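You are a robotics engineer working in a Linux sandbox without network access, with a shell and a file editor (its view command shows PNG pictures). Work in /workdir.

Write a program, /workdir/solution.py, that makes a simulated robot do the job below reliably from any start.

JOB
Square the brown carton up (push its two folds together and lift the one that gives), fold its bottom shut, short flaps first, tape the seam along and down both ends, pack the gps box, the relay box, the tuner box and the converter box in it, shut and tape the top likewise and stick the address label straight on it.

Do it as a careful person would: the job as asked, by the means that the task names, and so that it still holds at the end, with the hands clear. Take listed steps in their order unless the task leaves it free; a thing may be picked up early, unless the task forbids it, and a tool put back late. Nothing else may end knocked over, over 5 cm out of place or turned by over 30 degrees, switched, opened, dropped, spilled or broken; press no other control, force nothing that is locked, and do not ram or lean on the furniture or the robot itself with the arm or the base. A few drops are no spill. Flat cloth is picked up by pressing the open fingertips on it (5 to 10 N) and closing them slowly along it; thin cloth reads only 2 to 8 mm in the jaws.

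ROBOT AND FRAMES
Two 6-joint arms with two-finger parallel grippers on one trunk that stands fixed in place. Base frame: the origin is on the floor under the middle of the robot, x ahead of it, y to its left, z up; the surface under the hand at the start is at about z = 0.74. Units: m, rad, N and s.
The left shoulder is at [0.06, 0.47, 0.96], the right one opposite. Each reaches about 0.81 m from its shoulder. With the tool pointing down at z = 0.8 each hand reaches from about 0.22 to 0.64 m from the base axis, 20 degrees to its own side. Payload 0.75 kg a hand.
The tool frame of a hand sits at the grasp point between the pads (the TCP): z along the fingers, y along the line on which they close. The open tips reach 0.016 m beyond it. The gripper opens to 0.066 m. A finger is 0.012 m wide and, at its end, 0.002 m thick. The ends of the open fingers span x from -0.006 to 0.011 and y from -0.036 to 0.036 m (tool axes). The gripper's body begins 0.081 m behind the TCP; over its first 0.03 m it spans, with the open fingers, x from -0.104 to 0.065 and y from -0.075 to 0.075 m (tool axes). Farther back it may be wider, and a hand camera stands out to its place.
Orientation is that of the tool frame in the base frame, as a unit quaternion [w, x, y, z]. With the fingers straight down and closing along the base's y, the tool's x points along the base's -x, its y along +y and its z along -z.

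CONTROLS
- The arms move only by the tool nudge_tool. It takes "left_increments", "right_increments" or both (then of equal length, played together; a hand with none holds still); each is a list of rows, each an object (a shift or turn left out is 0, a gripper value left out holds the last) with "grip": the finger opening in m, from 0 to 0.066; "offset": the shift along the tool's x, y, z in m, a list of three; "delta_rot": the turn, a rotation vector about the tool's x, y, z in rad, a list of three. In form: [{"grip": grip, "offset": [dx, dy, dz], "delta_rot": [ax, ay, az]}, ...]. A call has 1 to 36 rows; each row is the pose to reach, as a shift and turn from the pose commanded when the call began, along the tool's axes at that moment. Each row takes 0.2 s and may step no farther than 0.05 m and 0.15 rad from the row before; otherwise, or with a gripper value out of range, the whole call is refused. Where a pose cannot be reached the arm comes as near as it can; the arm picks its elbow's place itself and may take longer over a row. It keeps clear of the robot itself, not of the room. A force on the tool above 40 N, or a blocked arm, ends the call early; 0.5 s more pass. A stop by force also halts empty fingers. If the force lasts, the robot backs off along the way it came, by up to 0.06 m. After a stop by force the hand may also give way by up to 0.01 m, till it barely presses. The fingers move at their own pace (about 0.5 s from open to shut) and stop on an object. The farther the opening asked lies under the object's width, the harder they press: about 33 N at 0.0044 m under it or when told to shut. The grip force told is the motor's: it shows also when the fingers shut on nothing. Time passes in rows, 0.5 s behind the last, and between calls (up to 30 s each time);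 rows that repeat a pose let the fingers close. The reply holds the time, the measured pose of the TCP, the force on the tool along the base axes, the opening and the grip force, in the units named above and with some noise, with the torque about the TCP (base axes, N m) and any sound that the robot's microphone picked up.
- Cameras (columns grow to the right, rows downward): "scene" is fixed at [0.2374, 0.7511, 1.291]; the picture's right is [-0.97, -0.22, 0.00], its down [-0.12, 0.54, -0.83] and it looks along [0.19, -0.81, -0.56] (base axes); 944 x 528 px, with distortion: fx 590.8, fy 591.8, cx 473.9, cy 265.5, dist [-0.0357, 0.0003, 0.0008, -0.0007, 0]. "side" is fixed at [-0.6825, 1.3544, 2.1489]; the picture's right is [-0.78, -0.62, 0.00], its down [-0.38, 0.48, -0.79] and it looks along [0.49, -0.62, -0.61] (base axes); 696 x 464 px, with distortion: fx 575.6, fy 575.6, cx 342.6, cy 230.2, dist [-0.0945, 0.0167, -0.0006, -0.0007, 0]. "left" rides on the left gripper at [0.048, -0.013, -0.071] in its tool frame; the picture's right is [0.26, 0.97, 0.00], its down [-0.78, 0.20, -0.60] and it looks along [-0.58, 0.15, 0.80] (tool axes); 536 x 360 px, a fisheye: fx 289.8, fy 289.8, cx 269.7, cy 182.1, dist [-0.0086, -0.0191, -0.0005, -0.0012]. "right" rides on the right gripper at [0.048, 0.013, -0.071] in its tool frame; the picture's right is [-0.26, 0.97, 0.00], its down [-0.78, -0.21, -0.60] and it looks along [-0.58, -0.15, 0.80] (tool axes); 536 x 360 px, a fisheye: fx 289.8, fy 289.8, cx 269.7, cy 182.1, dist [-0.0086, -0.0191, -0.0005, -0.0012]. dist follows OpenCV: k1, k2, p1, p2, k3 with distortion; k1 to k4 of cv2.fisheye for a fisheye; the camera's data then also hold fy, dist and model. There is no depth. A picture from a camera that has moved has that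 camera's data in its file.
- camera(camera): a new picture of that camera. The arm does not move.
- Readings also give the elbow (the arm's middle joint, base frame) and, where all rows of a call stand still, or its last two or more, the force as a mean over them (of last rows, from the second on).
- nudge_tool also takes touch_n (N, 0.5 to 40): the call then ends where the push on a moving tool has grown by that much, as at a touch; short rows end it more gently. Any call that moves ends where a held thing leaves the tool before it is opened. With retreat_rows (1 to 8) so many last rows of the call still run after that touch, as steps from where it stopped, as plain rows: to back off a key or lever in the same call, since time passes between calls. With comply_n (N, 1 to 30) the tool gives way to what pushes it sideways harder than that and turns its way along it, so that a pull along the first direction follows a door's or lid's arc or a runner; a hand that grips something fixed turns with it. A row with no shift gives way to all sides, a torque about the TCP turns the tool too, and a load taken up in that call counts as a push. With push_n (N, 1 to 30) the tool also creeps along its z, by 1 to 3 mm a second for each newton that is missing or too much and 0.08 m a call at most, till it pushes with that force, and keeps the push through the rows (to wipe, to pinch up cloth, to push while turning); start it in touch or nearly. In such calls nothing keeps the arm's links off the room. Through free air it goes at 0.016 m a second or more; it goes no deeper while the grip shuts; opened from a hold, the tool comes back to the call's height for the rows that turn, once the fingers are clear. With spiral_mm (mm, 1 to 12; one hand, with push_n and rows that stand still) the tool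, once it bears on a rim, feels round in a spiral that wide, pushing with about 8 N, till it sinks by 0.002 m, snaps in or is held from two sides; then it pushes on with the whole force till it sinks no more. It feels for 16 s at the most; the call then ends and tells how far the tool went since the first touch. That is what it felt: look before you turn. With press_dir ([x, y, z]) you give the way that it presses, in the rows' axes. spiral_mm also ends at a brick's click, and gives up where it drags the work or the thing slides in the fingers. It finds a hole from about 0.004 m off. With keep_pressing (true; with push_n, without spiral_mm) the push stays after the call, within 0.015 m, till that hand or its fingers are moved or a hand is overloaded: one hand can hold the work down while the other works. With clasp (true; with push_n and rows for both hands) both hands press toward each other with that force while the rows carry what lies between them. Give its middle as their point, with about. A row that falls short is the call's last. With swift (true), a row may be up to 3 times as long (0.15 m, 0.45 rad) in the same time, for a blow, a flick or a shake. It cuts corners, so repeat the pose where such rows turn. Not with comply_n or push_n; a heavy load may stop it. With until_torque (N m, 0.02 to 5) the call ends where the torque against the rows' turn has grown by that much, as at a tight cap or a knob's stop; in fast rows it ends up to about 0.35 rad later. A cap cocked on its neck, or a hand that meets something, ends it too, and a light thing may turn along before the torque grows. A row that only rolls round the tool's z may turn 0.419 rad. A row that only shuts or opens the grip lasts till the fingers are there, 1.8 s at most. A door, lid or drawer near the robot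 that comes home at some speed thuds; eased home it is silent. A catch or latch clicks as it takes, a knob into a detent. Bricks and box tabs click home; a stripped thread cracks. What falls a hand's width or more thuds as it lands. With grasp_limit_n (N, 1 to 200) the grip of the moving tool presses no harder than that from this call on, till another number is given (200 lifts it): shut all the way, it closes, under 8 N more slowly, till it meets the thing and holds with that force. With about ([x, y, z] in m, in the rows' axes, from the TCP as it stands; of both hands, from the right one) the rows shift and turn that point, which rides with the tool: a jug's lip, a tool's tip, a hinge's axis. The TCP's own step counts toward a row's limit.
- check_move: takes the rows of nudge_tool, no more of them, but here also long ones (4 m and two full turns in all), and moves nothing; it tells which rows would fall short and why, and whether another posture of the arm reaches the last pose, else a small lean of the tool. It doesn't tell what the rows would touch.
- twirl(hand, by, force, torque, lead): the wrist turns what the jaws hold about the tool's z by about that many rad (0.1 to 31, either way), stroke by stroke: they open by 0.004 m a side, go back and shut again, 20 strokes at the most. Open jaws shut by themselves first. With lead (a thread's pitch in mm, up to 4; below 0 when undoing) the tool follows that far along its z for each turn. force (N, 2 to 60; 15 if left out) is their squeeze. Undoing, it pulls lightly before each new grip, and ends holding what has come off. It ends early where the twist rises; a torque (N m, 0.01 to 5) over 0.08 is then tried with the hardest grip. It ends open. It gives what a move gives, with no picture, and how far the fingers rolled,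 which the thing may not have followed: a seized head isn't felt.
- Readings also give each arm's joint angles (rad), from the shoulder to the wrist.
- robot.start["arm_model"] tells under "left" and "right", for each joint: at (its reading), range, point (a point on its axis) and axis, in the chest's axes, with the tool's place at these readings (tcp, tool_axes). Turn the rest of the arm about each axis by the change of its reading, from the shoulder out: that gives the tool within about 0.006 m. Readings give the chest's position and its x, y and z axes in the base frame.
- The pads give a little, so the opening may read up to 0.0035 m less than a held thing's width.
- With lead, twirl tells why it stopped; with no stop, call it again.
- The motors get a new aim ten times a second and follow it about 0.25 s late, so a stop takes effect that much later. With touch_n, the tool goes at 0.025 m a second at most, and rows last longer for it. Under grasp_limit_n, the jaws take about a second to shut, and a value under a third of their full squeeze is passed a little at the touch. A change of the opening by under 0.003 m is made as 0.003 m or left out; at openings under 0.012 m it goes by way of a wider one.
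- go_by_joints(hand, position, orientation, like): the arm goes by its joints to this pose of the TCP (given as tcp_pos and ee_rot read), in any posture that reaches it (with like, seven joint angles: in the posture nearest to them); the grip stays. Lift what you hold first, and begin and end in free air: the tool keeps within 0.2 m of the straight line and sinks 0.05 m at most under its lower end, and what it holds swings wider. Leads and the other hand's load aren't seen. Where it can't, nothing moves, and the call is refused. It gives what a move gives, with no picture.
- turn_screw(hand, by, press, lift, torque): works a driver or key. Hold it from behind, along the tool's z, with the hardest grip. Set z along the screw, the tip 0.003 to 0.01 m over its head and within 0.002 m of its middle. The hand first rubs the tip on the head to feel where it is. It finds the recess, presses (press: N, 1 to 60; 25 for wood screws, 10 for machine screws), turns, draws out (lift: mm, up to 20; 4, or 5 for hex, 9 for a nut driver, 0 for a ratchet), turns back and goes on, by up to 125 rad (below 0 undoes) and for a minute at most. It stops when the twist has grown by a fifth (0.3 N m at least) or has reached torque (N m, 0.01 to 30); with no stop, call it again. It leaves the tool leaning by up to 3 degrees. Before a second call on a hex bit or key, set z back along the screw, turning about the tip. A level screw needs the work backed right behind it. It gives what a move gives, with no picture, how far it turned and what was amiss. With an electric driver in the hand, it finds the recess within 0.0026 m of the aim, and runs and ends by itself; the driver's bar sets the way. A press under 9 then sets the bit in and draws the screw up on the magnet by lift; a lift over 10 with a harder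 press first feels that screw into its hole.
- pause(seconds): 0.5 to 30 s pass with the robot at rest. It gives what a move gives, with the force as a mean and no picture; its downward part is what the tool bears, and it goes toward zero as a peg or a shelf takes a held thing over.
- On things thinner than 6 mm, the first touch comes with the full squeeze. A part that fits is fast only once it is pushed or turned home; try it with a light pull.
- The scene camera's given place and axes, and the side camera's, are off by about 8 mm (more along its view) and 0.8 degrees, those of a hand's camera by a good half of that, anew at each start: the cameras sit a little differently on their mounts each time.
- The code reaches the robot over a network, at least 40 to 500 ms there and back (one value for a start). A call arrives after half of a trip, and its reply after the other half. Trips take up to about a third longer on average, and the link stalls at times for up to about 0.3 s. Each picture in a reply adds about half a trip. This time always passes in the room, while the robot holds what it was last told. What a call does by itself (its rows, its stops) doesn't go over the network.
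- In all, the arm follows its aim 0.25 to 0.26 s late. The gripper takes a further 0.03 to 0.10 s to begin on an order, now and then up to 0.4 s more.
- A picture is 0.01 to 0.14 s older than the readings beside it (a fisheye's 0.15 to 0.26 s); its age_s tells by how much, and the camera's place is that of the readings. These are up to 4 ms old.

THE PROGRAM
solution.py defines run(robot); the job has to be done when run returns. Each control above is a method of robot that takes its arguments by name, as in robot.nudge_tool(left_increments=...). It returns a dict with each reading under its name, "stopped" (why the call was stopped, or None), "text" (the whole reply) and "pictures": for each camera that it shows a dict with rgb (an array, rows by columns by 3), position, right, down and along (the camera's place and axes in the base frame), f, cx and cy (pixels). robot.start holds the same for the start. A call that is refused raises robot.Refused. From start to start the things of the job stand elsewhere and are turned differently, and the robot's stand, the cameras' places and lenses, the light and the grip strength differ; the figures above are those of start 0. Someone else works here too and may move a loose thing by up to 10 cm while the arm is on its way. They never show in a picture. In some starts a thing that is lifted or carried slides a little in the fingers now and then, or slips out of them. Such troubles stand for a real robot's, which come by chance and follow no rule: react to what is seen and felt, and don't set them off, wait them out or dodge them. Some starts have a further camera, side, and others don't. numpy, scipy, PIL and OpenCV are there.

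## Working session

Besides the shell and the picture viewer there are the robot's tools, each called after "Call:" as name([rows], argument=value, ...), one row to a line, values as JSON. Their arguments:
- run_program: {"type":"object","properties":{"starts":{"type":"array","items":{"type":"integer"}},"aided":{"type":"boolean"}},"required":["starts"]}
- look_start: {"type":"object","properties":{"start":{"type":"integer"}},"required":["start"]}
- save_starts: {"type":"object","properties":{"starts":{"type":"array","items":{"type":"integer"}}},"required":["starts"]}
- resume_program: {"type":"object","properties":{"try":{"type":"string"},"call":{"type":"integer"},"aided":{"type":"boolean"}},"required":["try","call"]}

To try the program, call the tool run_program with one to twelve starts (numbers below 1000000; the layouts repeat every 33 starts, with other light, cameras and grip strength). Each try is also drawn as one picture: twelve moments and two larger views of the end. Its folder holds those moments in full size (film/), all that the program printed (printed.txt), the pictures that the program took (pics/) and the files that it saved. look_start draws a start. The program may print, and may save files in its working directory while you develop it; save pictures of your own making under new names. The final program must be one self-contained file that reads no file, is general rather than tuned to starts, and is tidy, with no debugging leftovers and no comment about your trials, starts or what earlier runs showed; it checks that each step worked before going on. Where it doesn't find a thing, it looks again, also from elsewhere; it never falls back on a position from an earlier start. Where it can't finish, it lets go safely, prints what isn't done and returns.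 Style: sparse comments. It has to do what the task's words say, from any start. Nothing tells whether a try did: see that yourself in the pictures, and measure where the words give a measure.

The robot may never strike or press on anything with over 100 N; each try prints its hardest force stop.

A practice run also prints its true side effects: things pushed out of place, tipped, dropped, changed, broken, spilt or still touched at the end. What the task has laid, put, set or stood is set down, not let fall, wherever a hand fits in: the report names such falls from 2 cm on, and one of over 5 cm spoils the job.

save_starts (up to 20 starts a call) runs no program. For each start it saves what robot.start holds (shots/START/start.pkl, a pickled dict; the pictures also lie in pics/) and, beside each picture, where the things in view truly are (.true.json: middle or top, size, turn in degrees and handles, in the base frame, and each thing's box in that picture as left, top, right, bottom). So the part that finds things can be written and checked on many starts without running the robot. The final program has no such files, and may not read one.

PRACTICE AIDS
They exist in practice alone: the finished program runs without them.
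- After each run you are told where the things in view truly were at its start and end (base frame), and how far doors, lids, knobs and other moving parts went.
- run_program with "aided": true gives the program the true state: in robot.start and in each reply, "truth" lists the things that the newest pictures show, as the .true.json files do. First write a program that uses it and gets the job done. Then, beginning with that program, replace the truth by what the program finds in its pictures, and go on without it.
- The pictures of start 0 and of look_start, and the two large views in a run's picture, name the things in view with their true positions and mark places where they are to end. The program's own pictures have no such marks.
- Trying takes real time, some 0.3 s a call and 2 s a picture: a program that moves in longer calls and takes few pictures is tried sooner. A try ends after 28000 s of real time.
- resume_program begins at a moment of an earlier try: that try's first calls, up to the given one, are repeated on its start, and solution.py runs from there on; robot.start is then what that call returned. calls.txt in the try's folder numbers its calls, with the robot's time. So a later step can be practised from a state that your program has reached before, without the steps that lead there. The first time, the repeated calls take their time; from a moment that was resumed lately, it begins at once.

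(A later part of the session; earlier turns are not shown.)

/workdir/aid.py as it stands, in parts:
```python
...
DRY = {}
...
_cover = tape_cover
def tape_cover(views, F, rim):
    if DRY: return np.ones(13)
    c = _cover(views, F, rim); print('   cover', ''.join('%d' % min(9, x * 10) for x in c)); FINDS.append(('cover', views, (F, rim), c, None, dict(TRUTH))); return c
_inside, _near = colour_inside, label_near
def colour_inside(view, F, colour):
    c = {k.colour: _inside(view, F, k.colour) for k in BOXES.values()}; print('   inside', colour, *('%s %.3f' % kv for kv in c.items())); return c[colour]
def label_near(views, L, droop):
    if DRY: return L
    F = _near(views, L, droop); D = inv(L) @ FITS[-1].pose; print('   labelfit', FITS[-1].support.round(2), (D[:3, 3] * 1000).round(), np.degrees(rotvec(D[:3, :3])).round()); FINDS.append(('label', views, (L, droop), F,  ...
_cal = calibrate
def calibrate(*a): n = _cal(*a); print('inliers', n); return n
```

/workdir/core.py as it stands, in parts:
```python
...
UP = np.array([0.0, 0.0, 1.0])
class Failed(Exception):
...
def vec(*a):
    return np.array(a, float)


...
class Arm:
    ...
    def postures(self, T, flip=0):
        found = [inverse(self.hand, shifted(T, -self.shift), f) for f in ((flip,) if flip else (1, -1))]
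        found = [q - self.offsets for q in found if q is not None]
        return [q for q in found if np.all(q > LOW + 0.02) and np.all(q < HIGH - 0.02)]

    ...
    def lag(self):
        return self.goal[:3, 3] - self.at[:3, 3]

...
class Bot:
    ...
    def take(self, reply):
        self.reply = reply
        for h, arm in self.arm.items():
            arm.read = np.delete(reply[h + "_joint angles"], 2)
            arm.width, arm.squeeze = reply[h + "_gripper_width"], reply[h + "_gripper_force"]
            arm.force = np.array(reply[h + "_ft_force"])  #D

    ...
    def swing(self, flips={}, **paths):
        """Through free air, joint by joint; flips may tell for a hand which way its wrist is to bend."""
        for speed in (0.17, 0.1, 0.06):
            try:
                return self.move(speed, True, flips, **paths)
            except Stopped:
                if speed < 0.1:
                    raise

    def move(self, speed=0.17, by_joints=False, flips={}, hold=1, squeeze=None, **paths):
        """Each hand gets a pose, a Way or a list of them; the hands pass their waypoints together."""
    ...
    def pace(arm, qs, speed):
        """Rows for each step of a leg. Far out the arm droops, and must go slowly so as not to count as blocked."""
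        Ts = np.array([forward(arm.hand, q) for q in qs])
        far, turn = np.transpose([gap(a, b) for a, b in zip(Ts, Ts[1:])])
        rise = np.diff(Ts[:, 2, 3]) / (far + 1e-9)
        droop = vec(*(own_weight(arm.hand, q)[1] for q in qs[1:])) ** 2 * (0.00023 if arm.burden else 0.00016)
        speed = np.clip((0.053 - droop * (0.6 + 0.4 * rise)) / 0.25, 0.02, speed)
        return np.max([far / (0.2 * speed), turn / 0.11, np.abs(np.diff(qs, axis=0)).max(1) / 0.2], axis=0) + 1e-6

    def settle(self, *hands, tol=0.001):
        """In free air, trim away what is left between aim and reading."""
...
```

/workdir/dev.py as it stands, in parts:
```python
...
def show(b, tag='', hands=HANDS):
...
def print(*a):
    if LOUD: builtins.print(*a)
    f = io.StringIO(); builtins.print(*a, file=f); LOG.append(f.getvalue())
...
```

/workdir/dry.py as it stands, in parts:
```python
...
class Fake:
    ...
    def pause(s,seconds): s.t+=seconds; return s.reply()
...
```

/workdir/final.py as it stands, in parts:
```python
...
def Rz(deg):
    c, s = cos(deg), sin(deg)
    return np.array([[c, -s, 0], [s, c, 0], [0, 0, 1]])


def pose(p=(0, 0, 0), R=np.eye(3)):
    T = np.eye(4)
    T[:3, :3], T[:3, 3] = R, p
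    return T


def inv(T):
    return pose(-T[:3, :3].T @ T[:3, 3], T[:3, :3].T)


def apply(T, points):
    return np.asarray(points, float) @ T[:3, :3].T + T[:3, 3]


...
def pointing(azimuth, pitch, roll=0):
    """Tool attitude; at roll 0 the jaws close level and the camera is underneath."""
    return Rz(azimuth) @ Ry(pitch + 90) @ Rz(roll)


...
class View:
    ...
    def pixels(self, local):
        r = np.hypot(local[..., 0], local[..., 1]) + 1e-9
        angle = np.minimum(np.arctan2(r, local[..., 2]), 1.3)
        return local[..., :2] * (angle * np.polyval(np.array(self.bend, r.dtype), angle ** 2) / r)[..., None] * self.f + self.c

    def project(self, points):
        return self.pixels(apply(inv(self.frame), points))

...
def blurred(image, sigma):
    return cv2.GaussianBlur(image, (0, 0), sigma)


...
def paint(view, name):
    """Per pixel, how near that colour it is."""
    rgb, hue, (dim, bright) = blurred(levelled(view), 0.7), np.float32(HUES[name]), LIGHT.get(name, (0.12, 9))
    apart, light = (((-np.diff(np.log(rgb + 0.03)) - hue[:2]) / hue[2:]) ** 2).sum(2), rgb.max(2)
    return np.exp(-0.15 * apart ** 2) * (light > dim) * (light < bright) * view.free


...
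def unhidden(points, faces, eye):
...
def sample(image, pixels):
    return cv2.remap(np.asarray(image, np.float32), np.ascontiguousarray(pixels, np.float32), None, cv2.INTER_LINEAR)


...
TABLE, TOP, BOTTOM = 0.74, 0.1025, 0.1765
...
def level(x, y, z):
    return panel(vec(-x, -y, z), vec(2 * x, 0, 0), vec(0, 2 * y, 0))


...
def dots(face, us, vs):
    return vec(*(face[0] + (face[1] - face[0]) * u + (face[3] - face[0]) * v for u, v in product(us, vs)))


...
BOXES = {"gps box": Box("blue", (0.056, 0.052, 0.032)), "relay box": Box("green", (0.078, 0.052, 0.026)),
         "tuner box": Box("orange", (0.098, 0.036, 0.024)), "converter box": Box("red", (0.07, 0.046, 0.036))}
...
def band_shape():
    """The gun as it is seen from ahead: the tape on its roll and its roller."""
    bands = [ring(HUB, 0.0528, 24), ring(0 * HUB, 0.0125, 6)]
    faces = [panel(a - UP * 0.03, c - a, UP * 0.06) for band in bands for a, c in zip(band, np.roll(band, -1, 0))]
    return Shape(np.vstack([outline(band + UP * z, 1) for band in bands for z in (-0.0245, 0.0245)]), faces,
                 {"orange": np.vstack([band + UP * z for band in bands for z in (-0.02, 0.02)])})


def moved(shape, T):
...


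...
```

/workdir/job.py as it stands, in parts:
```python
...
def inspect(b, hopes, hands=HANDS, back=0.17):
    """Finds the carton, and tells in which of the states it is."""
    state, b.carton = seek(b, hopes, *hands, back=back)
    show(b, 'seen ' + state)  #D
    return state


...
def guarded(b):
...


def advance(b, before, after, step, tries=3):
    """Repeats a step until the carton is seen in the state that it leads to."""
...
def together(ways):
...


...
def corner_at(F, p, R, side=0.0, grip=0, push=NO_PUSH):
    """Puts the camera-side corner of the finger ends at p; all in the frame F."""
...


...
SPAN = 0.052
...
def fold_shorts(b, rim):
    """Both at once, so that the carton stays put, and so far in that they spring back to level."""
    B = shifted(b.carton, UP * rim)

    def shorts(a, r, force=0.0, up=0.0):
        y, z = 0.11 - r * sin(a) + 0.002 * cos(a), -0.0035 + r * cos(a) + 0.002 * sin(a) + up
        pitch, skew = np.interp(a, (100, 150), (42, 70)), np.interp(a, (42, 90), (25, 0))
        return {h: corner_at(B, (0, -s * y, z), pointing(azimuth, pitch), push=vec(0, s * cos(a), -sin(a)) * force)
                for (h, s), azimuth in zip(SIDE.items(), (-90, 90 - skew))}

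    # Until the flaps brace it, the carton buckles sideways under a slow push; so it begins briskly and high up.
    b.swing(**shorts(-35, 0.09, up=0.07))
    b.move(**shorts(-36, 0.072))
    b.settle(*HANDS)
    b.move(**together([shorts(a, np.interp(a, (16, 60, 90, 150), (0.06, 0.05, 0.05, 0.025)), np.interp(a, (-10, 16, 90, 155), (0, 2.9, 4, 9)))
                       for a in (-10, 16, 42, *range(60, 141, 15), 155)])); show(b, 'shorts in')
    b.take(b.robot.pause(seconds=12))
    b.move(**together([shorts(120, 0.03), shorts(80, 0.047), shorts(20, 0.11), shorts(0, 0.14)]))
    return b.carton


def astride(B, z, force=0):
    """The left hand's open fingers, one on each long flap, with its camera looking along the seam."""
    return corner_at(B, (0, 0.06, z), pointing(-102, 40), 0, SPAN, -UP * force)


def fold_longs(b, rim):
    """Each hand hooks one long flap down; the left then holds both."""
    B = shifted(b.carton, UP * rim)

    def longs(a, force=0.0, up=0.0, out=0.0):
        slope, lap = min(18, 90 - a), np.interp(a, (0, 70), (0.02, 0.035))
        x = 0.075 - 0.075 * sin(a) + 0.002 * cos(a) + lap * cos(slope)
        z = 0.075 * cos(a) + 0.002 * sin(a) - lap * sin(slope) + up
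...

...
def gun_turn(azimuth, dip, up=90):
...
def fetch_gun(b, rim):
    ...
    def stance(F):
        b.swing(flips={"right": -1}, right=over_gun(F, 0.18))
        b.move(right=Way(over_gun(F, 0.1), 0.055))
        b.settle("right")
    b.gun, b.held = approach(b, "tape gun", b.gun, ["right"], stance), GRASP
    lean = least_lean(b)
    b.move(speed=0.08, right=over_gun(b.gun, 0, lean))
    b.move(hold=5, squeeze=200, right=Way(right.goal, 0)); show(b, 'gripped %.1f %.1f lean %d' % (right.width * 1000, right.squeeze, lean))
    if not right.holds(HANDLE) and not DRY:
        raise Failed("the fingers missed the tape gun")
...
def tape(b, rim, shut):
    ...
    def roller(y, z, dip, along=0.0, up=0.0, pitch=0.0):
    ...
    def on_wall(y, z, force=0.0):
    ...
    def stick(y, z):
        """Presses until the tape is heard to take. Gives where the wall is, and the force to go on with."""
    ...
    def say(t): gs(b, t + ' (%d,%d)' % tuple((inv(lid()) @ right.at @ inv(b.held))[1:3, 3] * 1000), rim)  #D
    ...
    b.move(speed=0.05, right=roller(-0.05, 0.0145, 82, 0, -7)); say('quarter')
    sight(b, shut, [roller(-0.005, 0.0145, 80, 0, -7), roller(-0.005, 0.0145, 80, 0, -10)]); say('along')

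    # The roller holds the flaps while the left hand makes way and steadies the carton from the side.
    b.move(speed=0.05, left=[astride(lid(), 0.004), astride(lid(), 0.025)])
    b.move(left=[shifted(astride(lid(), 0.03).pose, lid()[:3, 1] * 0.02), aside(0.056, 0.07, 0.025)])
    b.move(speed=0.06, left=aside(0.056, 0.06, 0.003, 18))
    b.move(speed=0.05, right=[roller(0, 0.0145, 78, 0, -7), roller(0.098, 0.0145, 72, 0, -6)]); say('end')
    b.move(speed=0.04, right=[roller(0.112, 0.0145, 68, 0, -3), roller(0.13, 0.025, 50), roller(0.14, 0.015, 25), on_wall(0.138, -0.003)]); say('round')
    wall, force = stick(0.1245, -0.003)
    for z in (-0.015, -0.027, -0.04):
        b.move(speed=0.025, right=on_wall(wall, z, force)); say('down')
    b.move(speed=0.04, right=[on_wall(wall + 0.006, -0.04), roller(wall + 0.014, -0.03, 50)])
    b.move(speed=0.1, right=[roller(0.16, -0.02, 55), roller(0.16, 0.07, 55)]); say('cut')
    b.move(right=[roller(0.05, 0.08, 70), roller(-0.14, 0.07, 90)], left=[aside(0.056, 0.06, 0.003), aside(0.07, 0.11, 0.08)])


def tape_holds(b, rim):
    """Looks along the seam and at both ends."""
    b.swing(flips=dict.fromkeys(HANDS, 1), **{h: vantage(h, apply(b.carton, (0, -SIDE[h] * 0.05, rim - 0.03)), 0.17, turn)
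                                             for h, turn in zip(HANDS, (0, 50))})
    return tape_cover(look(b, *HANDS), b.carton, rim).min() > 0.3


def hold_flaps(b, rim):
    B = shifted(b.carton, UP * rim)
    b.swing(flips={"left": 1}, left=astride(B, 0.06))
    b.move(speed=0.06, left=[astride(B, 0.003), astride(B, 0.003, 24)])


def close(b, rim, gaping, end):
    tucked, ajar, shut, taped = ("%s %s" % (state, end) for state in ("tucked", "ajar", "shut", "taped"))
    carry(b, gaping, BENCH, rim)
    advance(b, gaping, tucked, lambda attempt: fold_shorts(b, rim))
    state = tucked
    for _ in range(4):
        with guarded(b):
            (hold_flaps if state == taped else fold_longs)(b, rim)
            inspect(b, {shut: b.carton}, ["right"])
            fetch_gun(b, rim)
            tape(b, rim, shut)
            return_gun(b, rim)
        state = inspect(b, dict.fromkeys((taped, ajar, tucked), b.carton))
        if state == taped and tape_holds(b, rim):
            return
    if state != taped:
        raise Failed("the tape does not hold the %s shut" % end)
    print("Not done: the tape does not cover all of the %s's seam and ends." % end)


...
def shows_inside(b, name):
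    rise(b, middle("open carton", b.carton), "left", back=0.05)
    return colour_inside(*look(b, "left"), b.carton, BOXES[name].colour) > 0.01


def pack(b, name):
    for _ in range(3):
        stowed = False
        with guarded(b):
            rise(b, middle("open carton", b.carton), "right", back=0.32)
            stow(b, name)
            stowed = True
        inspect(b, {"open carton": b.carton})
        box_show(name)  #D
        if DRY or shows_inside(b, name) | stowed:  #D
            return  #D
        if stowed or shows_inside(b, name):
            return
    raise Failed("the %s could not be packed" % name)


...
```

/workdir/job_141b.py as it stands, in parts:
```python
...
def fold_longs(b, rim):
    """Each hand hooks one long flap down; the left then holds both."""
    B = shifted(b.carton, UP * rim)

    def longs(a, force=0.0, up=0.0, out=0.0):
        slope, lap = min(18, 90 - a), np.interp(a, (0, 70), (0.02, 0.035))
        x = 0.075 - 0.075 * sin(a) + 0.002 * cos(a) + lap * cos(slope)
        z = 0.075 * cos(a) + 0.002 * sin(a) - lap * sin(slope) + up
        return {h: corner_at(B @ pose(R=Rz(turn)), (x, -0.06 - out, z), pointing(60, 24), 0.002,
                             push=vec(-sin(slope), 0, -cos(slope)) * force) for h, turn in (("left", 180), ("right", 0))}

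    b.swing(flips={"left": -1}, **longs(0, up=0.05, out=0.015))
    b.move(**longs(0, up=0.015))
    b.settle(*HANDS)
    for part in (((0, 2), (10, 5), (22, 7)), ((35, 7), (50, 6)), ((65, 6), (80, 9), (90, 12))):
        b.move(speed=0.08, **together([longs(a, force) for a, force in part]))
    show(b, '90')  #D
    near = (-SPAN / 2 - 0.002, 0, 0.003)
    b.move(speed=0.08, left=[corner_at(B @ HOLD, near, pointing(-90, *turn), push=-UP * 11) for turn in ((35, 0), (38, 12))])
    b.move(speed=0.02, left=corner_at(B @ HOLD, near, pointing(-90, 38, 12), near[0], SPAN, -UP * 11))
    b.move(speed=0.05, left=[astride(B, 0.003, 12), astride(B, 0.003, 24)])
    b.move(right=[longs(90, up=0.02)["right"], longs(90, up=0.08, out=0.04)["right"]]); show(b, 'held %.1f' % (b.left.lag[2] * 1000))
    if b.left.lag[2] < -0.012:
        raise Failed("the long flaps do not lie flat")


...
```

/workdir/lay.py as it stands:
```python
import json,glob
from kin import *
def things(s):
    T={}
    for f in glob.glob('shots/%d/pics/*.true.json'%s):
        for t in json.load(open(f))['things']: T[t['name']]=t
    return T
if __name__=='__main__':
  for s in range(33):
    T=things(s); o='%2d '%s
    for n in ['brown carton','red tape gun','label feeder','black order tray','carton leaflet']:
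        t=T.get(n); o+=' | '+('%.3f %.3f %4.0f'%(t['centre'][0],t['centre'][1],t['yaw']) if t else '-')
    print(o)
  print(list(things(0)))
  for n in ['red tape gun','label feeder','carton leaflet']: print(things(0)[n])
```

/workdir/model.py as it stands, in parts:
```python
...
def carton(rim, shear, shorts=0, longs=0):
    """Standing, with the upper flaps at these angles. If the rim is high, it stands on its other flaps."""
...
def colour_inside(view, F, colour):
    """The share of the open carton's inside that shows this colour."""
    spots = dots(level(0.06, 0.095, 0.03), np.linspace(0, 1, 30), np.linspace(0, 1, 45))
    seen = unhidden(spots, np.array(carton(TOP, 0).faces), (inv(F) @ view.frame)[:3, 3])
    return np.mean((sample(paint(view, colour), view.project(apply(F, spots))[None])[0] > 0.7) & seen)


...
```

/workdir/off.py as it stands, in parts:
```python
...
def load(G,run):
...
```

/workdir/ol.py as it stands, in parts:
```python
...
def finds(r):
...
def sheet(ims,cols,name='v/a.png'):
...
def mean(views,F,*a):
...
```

```bash
cd /workdir && cat ol.py | head -40; cat > t11.py <<'X'
from ol import *
import copy
f=[f for f in finds('141_start48') if f[0]=='held']
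v=f[0][1][0]; arm=v.arm
B=pose((0.385,-0.065,TABLE+BOTTOM),Rz(45))
for az,y0 in ((-102,.06),(-108,.06),(-111,.06),(-114,.06),(-118,.06)):
    T=corner_at(B,(0,y0,.003),pointing(az,40)).pose; cam=T@arm.mount; o=[]
    for y,z,dip in ((-.14,.05,155),(-.098,.026,90),(-.005,.0145,80)):
        G=B@pose((0,y,z),gun_turn(-90,dip)); sh=moved(band_shape(),G); P=sh.edges.reshape(-1,3); seen=unhidden(P,np.array(sh.faces),cam[:3,3]); rol=norm(apply(inv(G),P)[:,:2],axis=1)<.02
        fr=sample(v.free,v.pixels(apply(inv(cam),P))[None])[0]; o.append('roll %.2f roller %.2f'%(fr[seen&~rol].mean(),fr[seen&rol].mean()))
    seam=apply(B,[(0,y,0) for y in np.linspace(-.11,.11,23)]); print(az,o,'seam %.2f'%sample(v.free,v.pixels(apply(inv(cam),seam))[None]).mean())
ims=[x[1][0].rgb for x in f[:3]]; cv2.imwrite('v/a.png',np.hstack(ims)[...,::-1])
X
python3 t11.py
```

```text
import off,sys,glob,builtins,time
G=off.lib('core.py','dev.py','see.py','cal.py','fit.py','model.py'); globals().update({k:v for k,v in G.items() if k[:2]!='__'}); print=builtins.print
st=pickle.load(open('shots/1/start.pkl','rb'))
def nominal(h):
    a=Arm(h); a.read=np.delete(st[h+'_joint angles'],2); a.width=0.066; View(a,st['pictures'][h]); return a.mount
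def finds(r):
    F=loads(open('runs/%s/finds.pkl'%r,'rb').read())
    for f in F:
        for v in f[1]:
            if not hasattr(v,'free'): v.free=v.unblocked()
    return F
def ortho(v,z=0.74,x=(0.2,0.8),y=(-0.55,0.55),res=0.001):
    X,Y=np.meshgrid(np.arange(x[1],x[0],-res),np.arange(y[1],y[0],-res),indexing='ij'); p=v.project(np.dstack([X,Y,X*0+z])).astype(np.float32)
    return cv2.remap(v.rgb,p,None,cv2.INTER_CUBIC),cv2.remap(v.free,p,None,cv2.INTER_NEAREST)
def sheet(ims,cols,name='v/a.png'):
    ims=list(ims)+[ims[0]*0]*(-len(ims)%cols); cv2.imwrite(name,np.vstack([np.hstack(ims[i:i+cols]) for i in range(0,len(ims),cols)])[...,::-1])
def draw(v,shape,F,col=(0,255,255),im=None,k=1):
    im=cv2.resize(v.rgb,None,fx=k,fy=k,interpolation=cv2.INTER_CUBIC) if im is None else im
    eye=(inv(F)@v.frame)[:3,3]; E=shape.edges; ok=unhidden(E.reshape(-1,3),np.array(shape.faces),eye).reshape(-1,2).all(1)
    P=(v.project(apply(F,E[ok]))+0.5)*k-0.5
    for a,c in P: m=(a+c)/2; d=(c-a)*0.2; cv2.line(im,((m-d)*16).astype(int).tolist(),((m+d)*16).astype(int).tolist(),col,1,cv2.LINE_AA,4)
    for n,S in shape.spots.items():
        for p in (v.project(apply(F,S[unhidden(S,np.array(shape.faces),eye)]))+0.5)*k-0.5: cv2.circle(im,p.astype(int).tolist(),1,(255,0,255),-1)
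    return im
def err(T,F): D=inv(T)@F; return np.r_[D[:3,3]*1000,wrap(heading(D[:3,0]),180)].round(1)

def crop(v,F,z,x,y,res):
    X,Y=np.meshgrid(np.arange(x[1],x[0],-res),np.arange(y[1],y[0],-res),indexing='ij'); p=v.project(apply(F,np.dstack([X,Y,X*0+z]))).astype(np.float32)
    return cv2.remap(v.rgb,p,None,cv2.INTER_CUBIC).astype(float),cv2.remap(v.free,p,None,cv2.INTER_NEAREST)
def mean(views,F,*a):
    c=[crop(v,F,*a) for v in views]; S=np.array([np.where(m[...,None]>0,i,np.nan) for i,m in c if m.mean()>0.5]); return np.uint8(np.clip(np.nan_to_num(np.nanmedian(S,0)),0,255))
import warnings; warnings.simplefilter('ignore')
def tbox(T,name): t=T[name+' box']; return pose((*t['centre'][:2],t['foot_top_z'][0]),Rz(t['yaw']+(0 if name=='gps' else 90)))
def cartons(r):
    taped_=False
    for i,f in enumerate(finds(r)):
        if f[0]=='held': taped_=True
        if f[0]!='carton' or len(f[1])>6: continue
        s=f[3][0].replace('half shut','tucked')
        if not s.startswith('shut'): taped_=FalseTraceback (most recent call last):
  File "/workdir/t11.py", line 7, in <module>
    T=corner_at(B,(0,y0,.003),pointing(az,40)).pose; cam=T@arm.mount; o=[]
      ^^^^^^^^^
NameError: name 'corner_at' is not defined
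```

```bash
cd /workdir && sed -i "s/'fit.py','model.py'); globals/'fit.py','model.py','job.py'); globals/" ol.py && python3 t11.py
```

```text
-102 ['roll 1.00 roller 1.00', 'roll 1.00 roller 1.00', 'roll 0.60 roller 0.88'] seam 1.00
-108 ['roll 0.80 roller 1.00', 'roll 1.00 roller 0.75', 'roll 0.59 roller 0.50'] seam 1.00
-111 ['roll 0.70 roller 0.69', 'roll 1.00 roller 0.50', 'roll 0.59 roller 0.50'] seam 1.00
-114 ['roll 0.50 roller 0.50', 'roll 0.83 roller 0.50', 'roll 0.59 roller 0.50'] seam 1.00
-118 ['roll 0.30 roller 0.50', 'roll 0.71 roller 0.50', 'roll 0.45 roller 0.50'] seam 0.69
```

```bash
cd /workdir && cp job_141b.py job.py && python3 - <<'X'
import re
def sub(f,a,c,n=1):
    s=open(f).read(); assert s.count(a)>=1,(f,a); assert n==0 or s.count(a)==n,(s.count(a),a); open(f,'w').write(s.replace(a,c))
sub('core.py','for speed in (0.17, 0.1, 0.06):','for speed in (0.15, 0.1, 0.06):')
sub('core.py','(0.053 - droop','(0.05 - droop')
sub('job.py','''    b.swing(flips={"left": -1}, **longs(0, up=0.05, out=0.015))
''','''    # The left wrist will be nearly straight, so it is bent from the first the way that keeps it off its limits.
    over = rim == BOTTOM and any(0 < q[3] < 2.8 for q in b.left.postures(longs(0)["left"].pose, 1))
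    b.swing(flips={"left": 1 if over else -1}, **longs(0, up=0.05, out=0.015))
''')
sub('job.py','''pointing(-102, 40), 0, SPAN, -UP * force)''','''pointing(-102, 36 if B[2, 3] < TABLE + 0.14 else 41), 0, SPAN, -UP * force)''')
sub('job.py','''b.swing(flips={"left": 1}, left=astride(B, 0.06))''','''b.swing(flips={"left": 1 if rim == BOTTOM else -1}, left=astride(B, 0.06))''')
sub('job.py','''; show(b, 'shorts in')
    b.take(b.robot.pause(seconds=12))
    b.move(**together([shorts(120, 0.03), shorts(80, 0.047), shorts(20, 0.11), shorts(0, 0.14)]))
    return b.carton
''','''; show(b, 'shorts in')
    deep = min(b.left.lag[2], b.right.lag[2]) > -0.0085
    b.take(b.robot.pause(seconds=12))
    b.move(**together([shorts(120, 0.03), shorts(80, 0.047), shorts(20, 0.11), shorts(0, 0.14)]))
    return deep


def tuck(b, rim, gaping, tucked):
    for _ in range(4):
        deep = False
        with guarded(b):
            deep = fold_shorts(b, rim)
        state = inspect(b, dict.fromkeys((tucked, gaping), b.carton))
        if deep and state == tucked:
            return
    if state != tucked:
        raise Failed("the short flaps do not stay down")
''')
sub('job.py','''    advance(b, gaping, tucked, lambda attempt: fold_shorts(b, rim))
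''','''    tuck(b, rim, gaping, tucked)
''')
sub('job.py','''    wall, force = stick(0.1245, -0.003)
    for z in (-0.015, -0.027, -0.04):
        b.move(speed=0.025, right=on_wall(wall, z, force)); say('down')
    b.move(speed=0.04, right=[on_wall(wall + 0.006, -0.04), roller(wall + 0.014, -0.03, 50)])
''','''    b.settle("right")
    wall, force = stick(0.1245, -0.006)
    for z in (-0.018, -0.03, -0.042):
        b.move(speed=0.025, right=on_wall(wall, z, max(force, 6))); say('down')
    b.move(speed=0.04, right=[on_wall(wall + 0.006, -0.04), roller(wall + 0.014, -0.03, 50)]); say('off')
''')
sub('job.py','on_wall(0.138, -0.003)]); say','on_wall(0.14, -0.006)]); say')
s=open('model.py').read(); a=s.index('def tape_cover'); e=s.index('def colour_inside')
s=s[:a]+'''def tape_cover(views, F, rim):
    """By how many degrees the hue is redder than the card beside it, along the seam and down both ends. Glare leaves that as it is."""
    places = [(y, 0.002) for y in np.linspace(-0.1, 0.1, 9)] + list(product((-0.1135, 0.1135), (-0.009, -0.027)))
    across = np.r_[np.linspace(-0.01, 0.01, 8), np.linspace(0.046, 0.062, 4), -np.linspace(0.046, 0.062, 4)]
    spots = vec(*((x, y, rim + z) for y, z in places for x in across))
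    faces, cover = np.array(carton(rim, 0, 90, 90).faces), 0
    for view in views:
        pixels = view.project(apply(F, spots))[None]
        seen = (sample(view.free, pixels)[0] > 0.9) & unhidden(spots, faces, (inv(F) @ view.frame)[:3, 3])
        steps = -np.diff(np.median(sample(blurred(np.float32(view.rgb), 1), pixels).reshape(-1, 2, 8, 3), 2) ** 2.2)
        tape, beside = np.degrees(np.arctan2(steps[..., 0], steps[..., 1])).T
        cover = np.maximum(cover, (tape - beside) * (seen.reshape(-1, 16).mean(1) > 0.7))
    return cover


'''+s[e:]; open('model.py','w').write(s)
sub('job.py','rim).min() > 0.3','rim).min() > 3.8')
sub('aid.py',"if DRY: return np.ones(13)","if DRY: return np.ones(13) * 9")
sub('aid.py',"min(9, x * 10)","min(9, x)")
X
cat > t12.py <<'X'
from ol import *
ims=[]
for r in ('141_start51','141_start40','141_start47','141_start49'):
    L=[f for f in finds(r) if f[0]=='look' and f[2][0]=='shows_inside']
    for f in (L[0],L[1]): ims.append(cv2.resize(f[1][0].rgb,None,fx=.75,fy=.75,interpolation=cv2.INTER_AREA))
sheet(ims,4)
X
python3 t12.py
```

```text
(no output)
```

View /workdir/v/a.png

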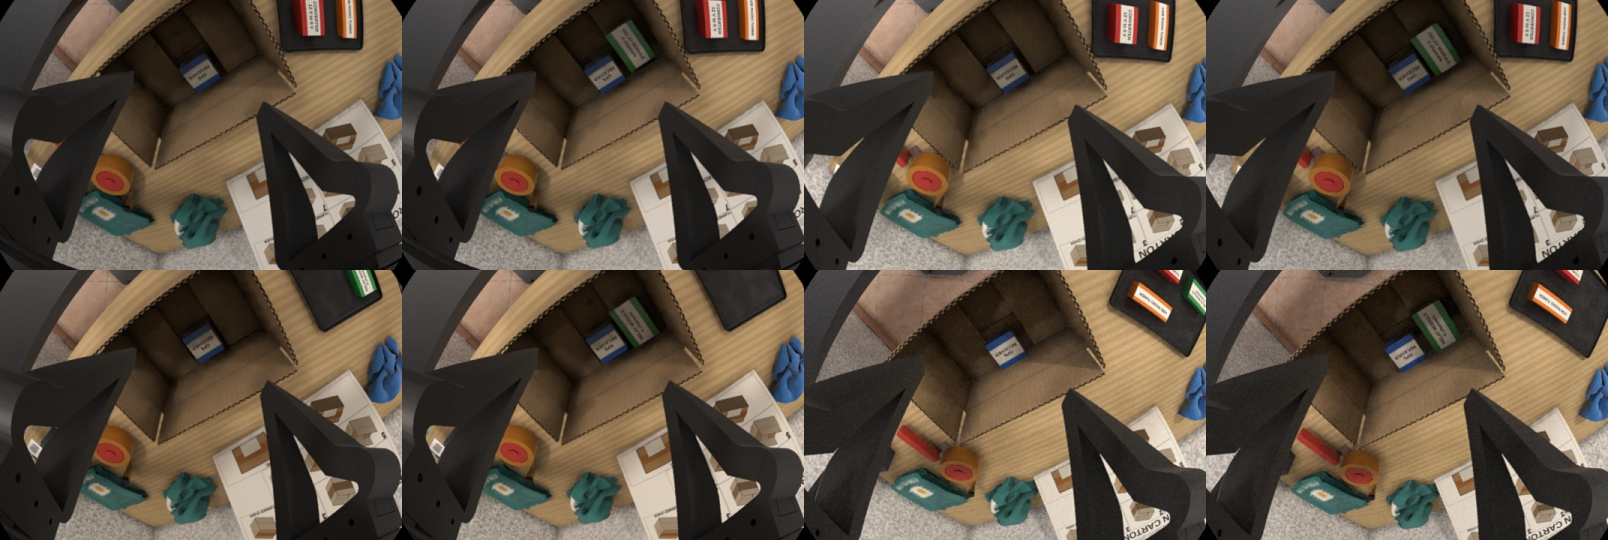

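```bash
cd /workdir && cat > t12.py <<'X'
from ol import *
import collections
R=collections.defaultdict(list)
for r in sorted(glob.glob('runs/141_*')):
    Fs=finds(r[5:]); C=None
    for f in Fs:
        if f[0]=='find' and f[3][0]=='open carton': C=f[3][1]
        if f[0]=='look' and f[2][0]=='shows_inside':
            v=f[1][0]; spots=dots(level(0.06,0.095,0.03),np.linspace(0,1,30),np.linspace(0,1,45)); seen=unhidden(spots,np.array(carton(TOP,0).faces),(inv(C)@v.frame)[:3,3])
            inn=[n for n in BOXES if np.all(np.abs(apply(inv(C),f[5][n]['centre'])[:2])<(0.075,0.11))]
            for n,bx in BOXES.items():
                if n in inn[:-1]: continue
                p=sample(paint(v,bx.colour),v.project(apply(C,spots))[None])[0]
                R[bx.colour,n in inn].append([np.mean((p>t)&seen) for t in (0.7,0.2,0.03,0.002)])
for k in sorted(R): print(k,len(R[k]),(np.min if k[1] else np.max)(R[k],0).round(4))
X
python3 t12.py
```

```text
('blue', True) 10 [0.     0.0111 0.023  0.0274]
('green', False) 10 [0. 0. 0. 0.]
('green', True) 12 [0.     0.0341 0.0593 0.0696]
('orange', False) 22 [0.0037 0.1874 0.4978 0.7356]
('orange', True) 10 [0.0267 0.0422 0.08   0.1   ]
('red', False) 32 [0.     0.0022 0.0074 0.0281]
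('red', True) 10 [0.0326 0.04   0.0504 0.0689]
```

```bash
cd /workdir && python3 - <<'X'
def sub(f,a,c,n=1):
    s=open(f).read(); assert s.count(a)==n,(s.count(a),a); open(f,'w').write(s.replace(a,c))
sub('model.py','''    return np.mean((sample(paint(view, colour), view.project(apply(F, spots))[None])[0] > 0.7) & seen)''','''    shown = sample(paint(view, colour), view.project(apply(F, spots))[None])[0]
    return np.mean((shown > (0.7 if colour in ("red", "orange") else 0.03)) & seen)''')
sub('job.py','.colour) > 0.01\n','.colour) > 0.012\n')
X
cat > t13.py <<'X'
from ol import *
for r in ('138_start38','141_start52'):
    S=pickle.load(open('runs/%s/states.pkl'%r,'rb'))
    for e in (S[0],S[-1]): t=e[3]['red tape gun']; print(r,e[0],e[1],t['centre'],t['handles'],t['yaw'],t['tilt'],t['foot_top_z'])
T=S[0][3]
for n,t in T.items():
    if 'moves' not in t and 'centre' in t: print(n,t['centre'],t.get('size'),t.get('yaw'))
X
python3 t13.py; grep -B4 -A3 -E "STOP" runs/141_start49/log.txt | grep -iE -B4 -A3 "left the|slip|held thing" | cut -c1-200 | head -20; grep -h -i -E "STOP.*(slip|leave|left the|lost)" runs/*/log.txt | cut -c1-260
```

```text
138_start38 42 prepared [0.438, -0.328, 0.769] [[0.344, -0.345, 0.769]] 0.0 0 [0.74, 0.798]
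138_start38 146 gun up [0.532, -0.416, 1.002] [[0.517, -0.406, 1.095]] 39.0 92 [0.847, 1.156]
141_start52 42 prepared [0.512, -0.311, 0.769] [[0.42, -0.335, 0.769]] 4.0 0 [0.74, 0.798]
141_start52 490 seen ajar top [0.542, -0.183, 1.118] [[0.526, -0.177, 1.212]] 59.0 94 [0.962, 1.274]
brown carton [0.405, 0.036, 0.742] [0.22, 0.101, 0.004] -89.0
gps box [0.515, 0.409, 0.76] [0.056, 0.052, 0.032] -178.0
relay box [0.426, 0.398, 0.757] [0.052, 0.078, 0.026] -178.0
tuner box [0.522, 0.286, 0.756] [0.036, 0.098, 0.024] -178.0
converter box [0.43, 0.276, 0.762] [0.046, 0.07, 0.036] -178.0
address label [0.371, -0.496, 0.815] [0.076, 0.114, 0.0] -83.0
black order tray [0.473, 0.339, 0.747] [0.2, 0.27, 0.014] -178.0
red tape gun [0.512, -0.311, 0.769] [0.307, 0.125, 0.058] 4.0
label feeder [0.396, -0.493, 0.777] [0.12, 0.118, 0.075] -83.0
folded teal t-shirt [0.651, -0.506, 0.75] [0.215, 0.244, 0.021] -91.0
   find tuner box: ok (349 .64 .93) err -2,4,1 -0.0
   find tuner box: ok (478 1.02 .91) err -1,8,2 -0.4
tuner box w 34.3 31.4 [371 t842] l1,-3,-3 F-2,1,2 |
MOVED 372 tuner box [0.509, 0.314, 0.756] 127.0 [0.542, 0.366, 0.756] 142.0 0.19
STOP 372 nudge_tool stopped in row 8 (left hand): the held thing left the tool; the commanded pose is now the measured one ['fill', 'pack', 'stow', 'move', 'play']
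EXTRA the held thing left the tool; the commanded pose is now the measured one
Letting go: stopped in row 8 (left hand): the held thing left the tool; the commanded pose is now the measured one
   find open carton: ok (665 .31 .91) err 5,-2,-3 -0.2
STOP 176 nudge_tool stopped in row 5 (right hand): the held thing left the tool; the commanded pose is now the measured one ['make_bottom', 'close', 'return_gun', 'move', 'play']
['459,run', '1676,run', '1647,make_bottom', '1494,close', '1387,return_gun', '322,move', '288,play'] <run_path>.Stopped: stopped in row 5 (right hand): the held thing left the tool; the commanded pose is now the measured one
STOP 372 nudge_tool stopped in row 8 (left hand): the held thing left the tool; the commanded pose is now the measured one ['fill', 'pack', 'stow', 'move', 'play']
Letting go: stopped in row 8 (left hand): the held thing left the tool; the commanded pose is now the measured one
STOP 184 nudge_tool stopped in row 8 (right hand): the held thing left the tool; the commanded pose is now the measured one ['make_bottom', 'close', 'return_gun', 'move', 'play']
Letting go: stopped in row 8 (right hand): the held thing left the tool; the commanded pose is now the measured one
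```

```bash
cd /workdir && for r in 138_start38 141_start52; do grep -B7 -A6 -m1 "held thing left" runs/$r/log.txt | cut -c1-170; echo; done; ls runs/141_start52 runs/141_start52/film | head -40; sed -n 183,187p runs/141_start52/calls.txt | cut -c1-300
```

```text
T round (136,-5) -7,135,-4 r-1,7,0 x0 F-5,-3  w21.6 rip
T stick 2.5 (128,-6) -5,127,-8 r-1,7,0 x0 F9,-6  w21.6 rip
T down 10 (128,-21) -3,127,-22 r0,7,0 x0 F-2,-3  w21.6 rip
T down 25 (128,-29) -5,127,-30 r0,6,0 x0 F3,-1  w21.6 
T down 33 (128,-42) -5,127,-43 r0,6,0 x0 F1,-3  w21.6 rip
T cut (161,66) -4,162,63 r0,7,-1 x0 F1,-6  w21.6 snap
MOVED 175 red tape gun [0.245, 0.078, 1.124] -45.0 [0.528, -0.191, 1.125] -136.0 0.06
STOP 176 nudge_tool stopped in row 5 (right hand): the held thing left the tool; the commanded pose is now the measured one ['make_bottom', 'close', 'return_gun', 'move',
EXTRA thud the held thing left the tool; the commanded pose is now the measured one
['459,run', '1676,run', '1647,make_bottom', '1494,close', '1387,return_gun', '322,move', '288,play'] <run_path>.Stopped: stopped in row 5 (right hand): the held thing lef

T end (91,13) 0,87,14 r-1,3,1 x-2 F-1,3  w22.0 rip, rip
T round (137,-5) 12,129,-6 r0,7,0 x2 F-3,-2  w22.0 
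T stick 3.0 (133,-6) 11,127,-9 r0,7,-1 x1 F10,-7  w22.0 rip
T down (134,-15) 12,127,-15 r0,7,0 x2 F1,-2  w22.0 
T down (133,-24) 12,126,-24 r1,7,0 x2 F4,-1  w22.0 rip
T down (134,-38) 13,127,-42 r1,7,-1 x1 F9,-6  w22.0 rip
T cut (163,68) 13,160,62 r0,7,-1 x2 F1,-7  w22.0 snap
STOP 184 nudge_tool stopped in row 8 (right hand): the held thing left the tool; the commanded pose is now the measured one ['make_bottom', 'close', 'return_gun', 'move',
EXTRA the held thing left the tool; the commanded pose is now the measured one
Letting go: stopped in row 8 (right hand): the held thing left the tool; the commanded pose is now the measured one
   find taped bottom: ok (1296 .50 .79 .66) (652 .34 .74) (731 .33 .79) err -7,-2,-1 -1.1
seen taped bottom [194 t440] l-1,0,0 F-2,3,-2 r1,1,-1 F2,2,-1 | lbf=98 rbf=98 346,-111,866 y-42 t90
   cover 5667777775544
== make_bottom [198 t451] l-1,0,0 F0,-1,-1 r0,0,0 F-3,-2,-2 |

runs/141_start52:
calls.txt
film
film.png
finds.pkl
log.txt
pics
printed.txt
solution.py
states.pkl

runs/141_start52/film:
00_0s.png
01_26s.png
02_88s.png
03_120s.png
04_175s.png
05_226s.png
06_337s.png
07_422s.png
08_595s.png
09_735s.png
10_959s.png
11_1019s.png
183 423.3 s nudge_tool
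184 426.1 s nudge_tool
185 427.1 s go_by_joints
186 428.1 s go_by_joints
187 429.0 s go_by_joints
```

```bash
cd /workdir && for d in runs/138_* runs/141_*; do echo -n "${d#runs/} "; grep -h -E "^T (hang|cut)" $d/log.txt | sed -E 's/^T //; s/ \([-0-9,]+\)//; s/ [-0-9]+,[-0-9]+,[-0-9]+ r/ r/; s/ F[-0-9,]+//; s/ +w2/ w/; s/ snap//; s/hang/H/; s/cut/C/; s/ +$//' | tr '\n' ';' | cut -c1-200; echo; done
```

```text
138_start35 C r1,5,-3 x0 w2.1;C r1,7,-2 x2 w2.0;

138_start36 C r1,7,-1 x8 w1.8;

138_start37 
138_start38 C r0,7,-1 x0 w1.6;

138_start40 
138_start41 C r1,8,0 x17 t84 w1.7;

138_start43 
138_start44 C r0,3,-1 x2 w1.7;

141_start40 H r-1,2,0 x-1 w2.0;C r1,-1,-1 x-1 w2.0;H r4,10,0 x4 w2.0;C r-3,6,-4 x14 w3.2;H r-1,6,0 x-1 w2.0;H r1,1,0 x0 w2.0;C r1,-3,-1 x0 w2.0;H r-2,2,1 x-1 w2.0;C r2,5,-3 x0 w2.3;

141_start45 H r2,4,1 x-3 w1.7;C r0,3,0 x2 w1.7;H r-1,2,1 x-6 w1.7;C r0,3,0 x2 w1.7;H r2,3,0 x1 w1.7;C r0,2,0 x5 w1.7;H r4,3,0 x-2 w1.7;C r0,2,0 x4 w1.7;

141_start46 H r1,1,0 x-1 w1.8;C r2,0,-1 x5 w1.8;H r-1,2,0 x1 w1.8;C r1,1,-1 x7 w1.8;H r0,1,0 x0 w1.8;C r2,0,-1 x8 w2.0;H r1,2,0 x-5 w1.8;C r1,1,0 x0 w1.8;

141_start47 H r-2,1,1 x1 w1.7;C r0,1,0 x-1 w1.7;H r1,2,1 x2 w1.7;C r0,-2,-1 x-1 w2.0;

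141_start48 H r1,2,0 x1 w1.8;C r-1,-1,0 x-3 w1.8;H r1,2,0 x0 w1.8;C r0,-1,-2 x-6 w2.1;

141_start49 H r-1,3,0 x3 w1.6;H r-4,2,1 x-1 w1.8;C r-1,4,1 x1 w1.8;H r0,2,1 x0 w1.8;C r-1,1,-1 x-1 w1.8;

141_start50 H r-2,1,0 x1 w2.0;C r1,-1,1 x2 w2.0;H r1,2,0 x3 w2.0;C r0,1,0 x7 w2.0;H r-1,3,0 x5 w1.8;C r0,-2,-2 x3 w2.0;H r-1,2,1 x3 w2.0;C r1,-2,-1 x2 w2.0;H r-2,1,0 x0 w2.0;C r1,-2,-1 x3 w2.0;

141_start51 H r0,4,0 x2 w2.0;C r-1,1,-1 x3 w2.0;H r-1,3,0 x0 w2.0;C r0,1,-2 x0 w2.0;H r-4,1,0 x1 w2.0;C r1,-3,-3 x0 w2.3;

141_start52 H r1,3,1 x0 w2.0;C r0,7,-1 x2 w2.0;

141_start53 H r-3,3,1 x-1 w1.8;C r0,3,1 x0 w1.8;H r5,2,1 x0 w1.8;H r1,3,1 x-1 w1.8;C r2,0,-2 x-3 w2.1;
```

View /workdir/runs/141_start52/film/08_595s.png

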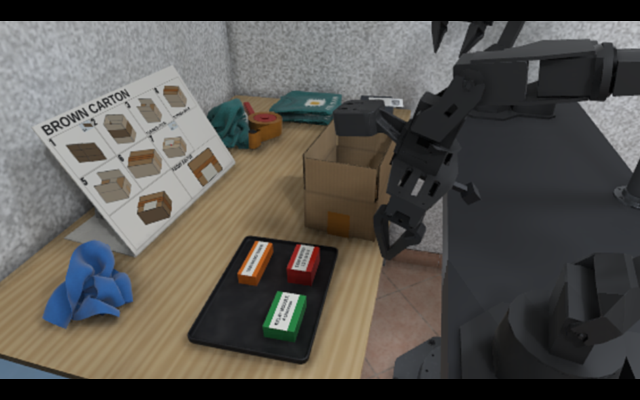

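```bash
cd /workdir && python3 - <<'X'
s=open('job.py').read()
a="""        if DRY or shows_inside(b, name) | stowed:  #D
            return  #D
"""
assert a in s; open('job.py','w').write(s.replace(a,''))
X
./go && LOW=-0.01 python3 dry.py 21 24 27 30 | cut -c1-170; Q="left 615 770" python3 dry.py 3 | grep -v platform | tail -n +2| cut -c1-160 | tail -8
```

```text
21 t871 l M12.9@530 q5 2.65@81 r M13.7@856 q5 2.97@390 ymin -0.55@674 gun 12.9 13.2
24 t872 l M13.7@44 q5 2.65@81 r M13.7@857 q5 2.97@390 ymin -0.55@234 gun 12.9 13.2
27 t875 l M12.9@531 q5 2.65@81 r M13.7@865 q5 2.97@390 ymin -0.54@674 gun 12.9 13.2
30 t871 l M14.0@528 q5 2.68@38 r M13.7@861 q5 2.97@390 ymin -0.58@670 gun 12.9 13.2
643 [ 1.03  0.5   1.92 -0.36 -0.15  0.26]
643 [ 1.06  0.5   1.93  0.03 -0.17 -0.04]
643 [ 1.08  0.54  1.94  0.35 -0.17 -0.29]
730 [ 1.04  0.35  1.99 -0.08 -0.16  0.05]
730 [ 1.    0.37  1.99 -0.46 -0.2   0.37]
730 [ 0.95  0.39  1.98 -0.84 -0.25  0.68]
730 [ 0.89  0.4   1.95 -1.22 -0.34  0.96]
730 [ 0.77  0.45  1.87 -1.57 -0.55  1.12]
```

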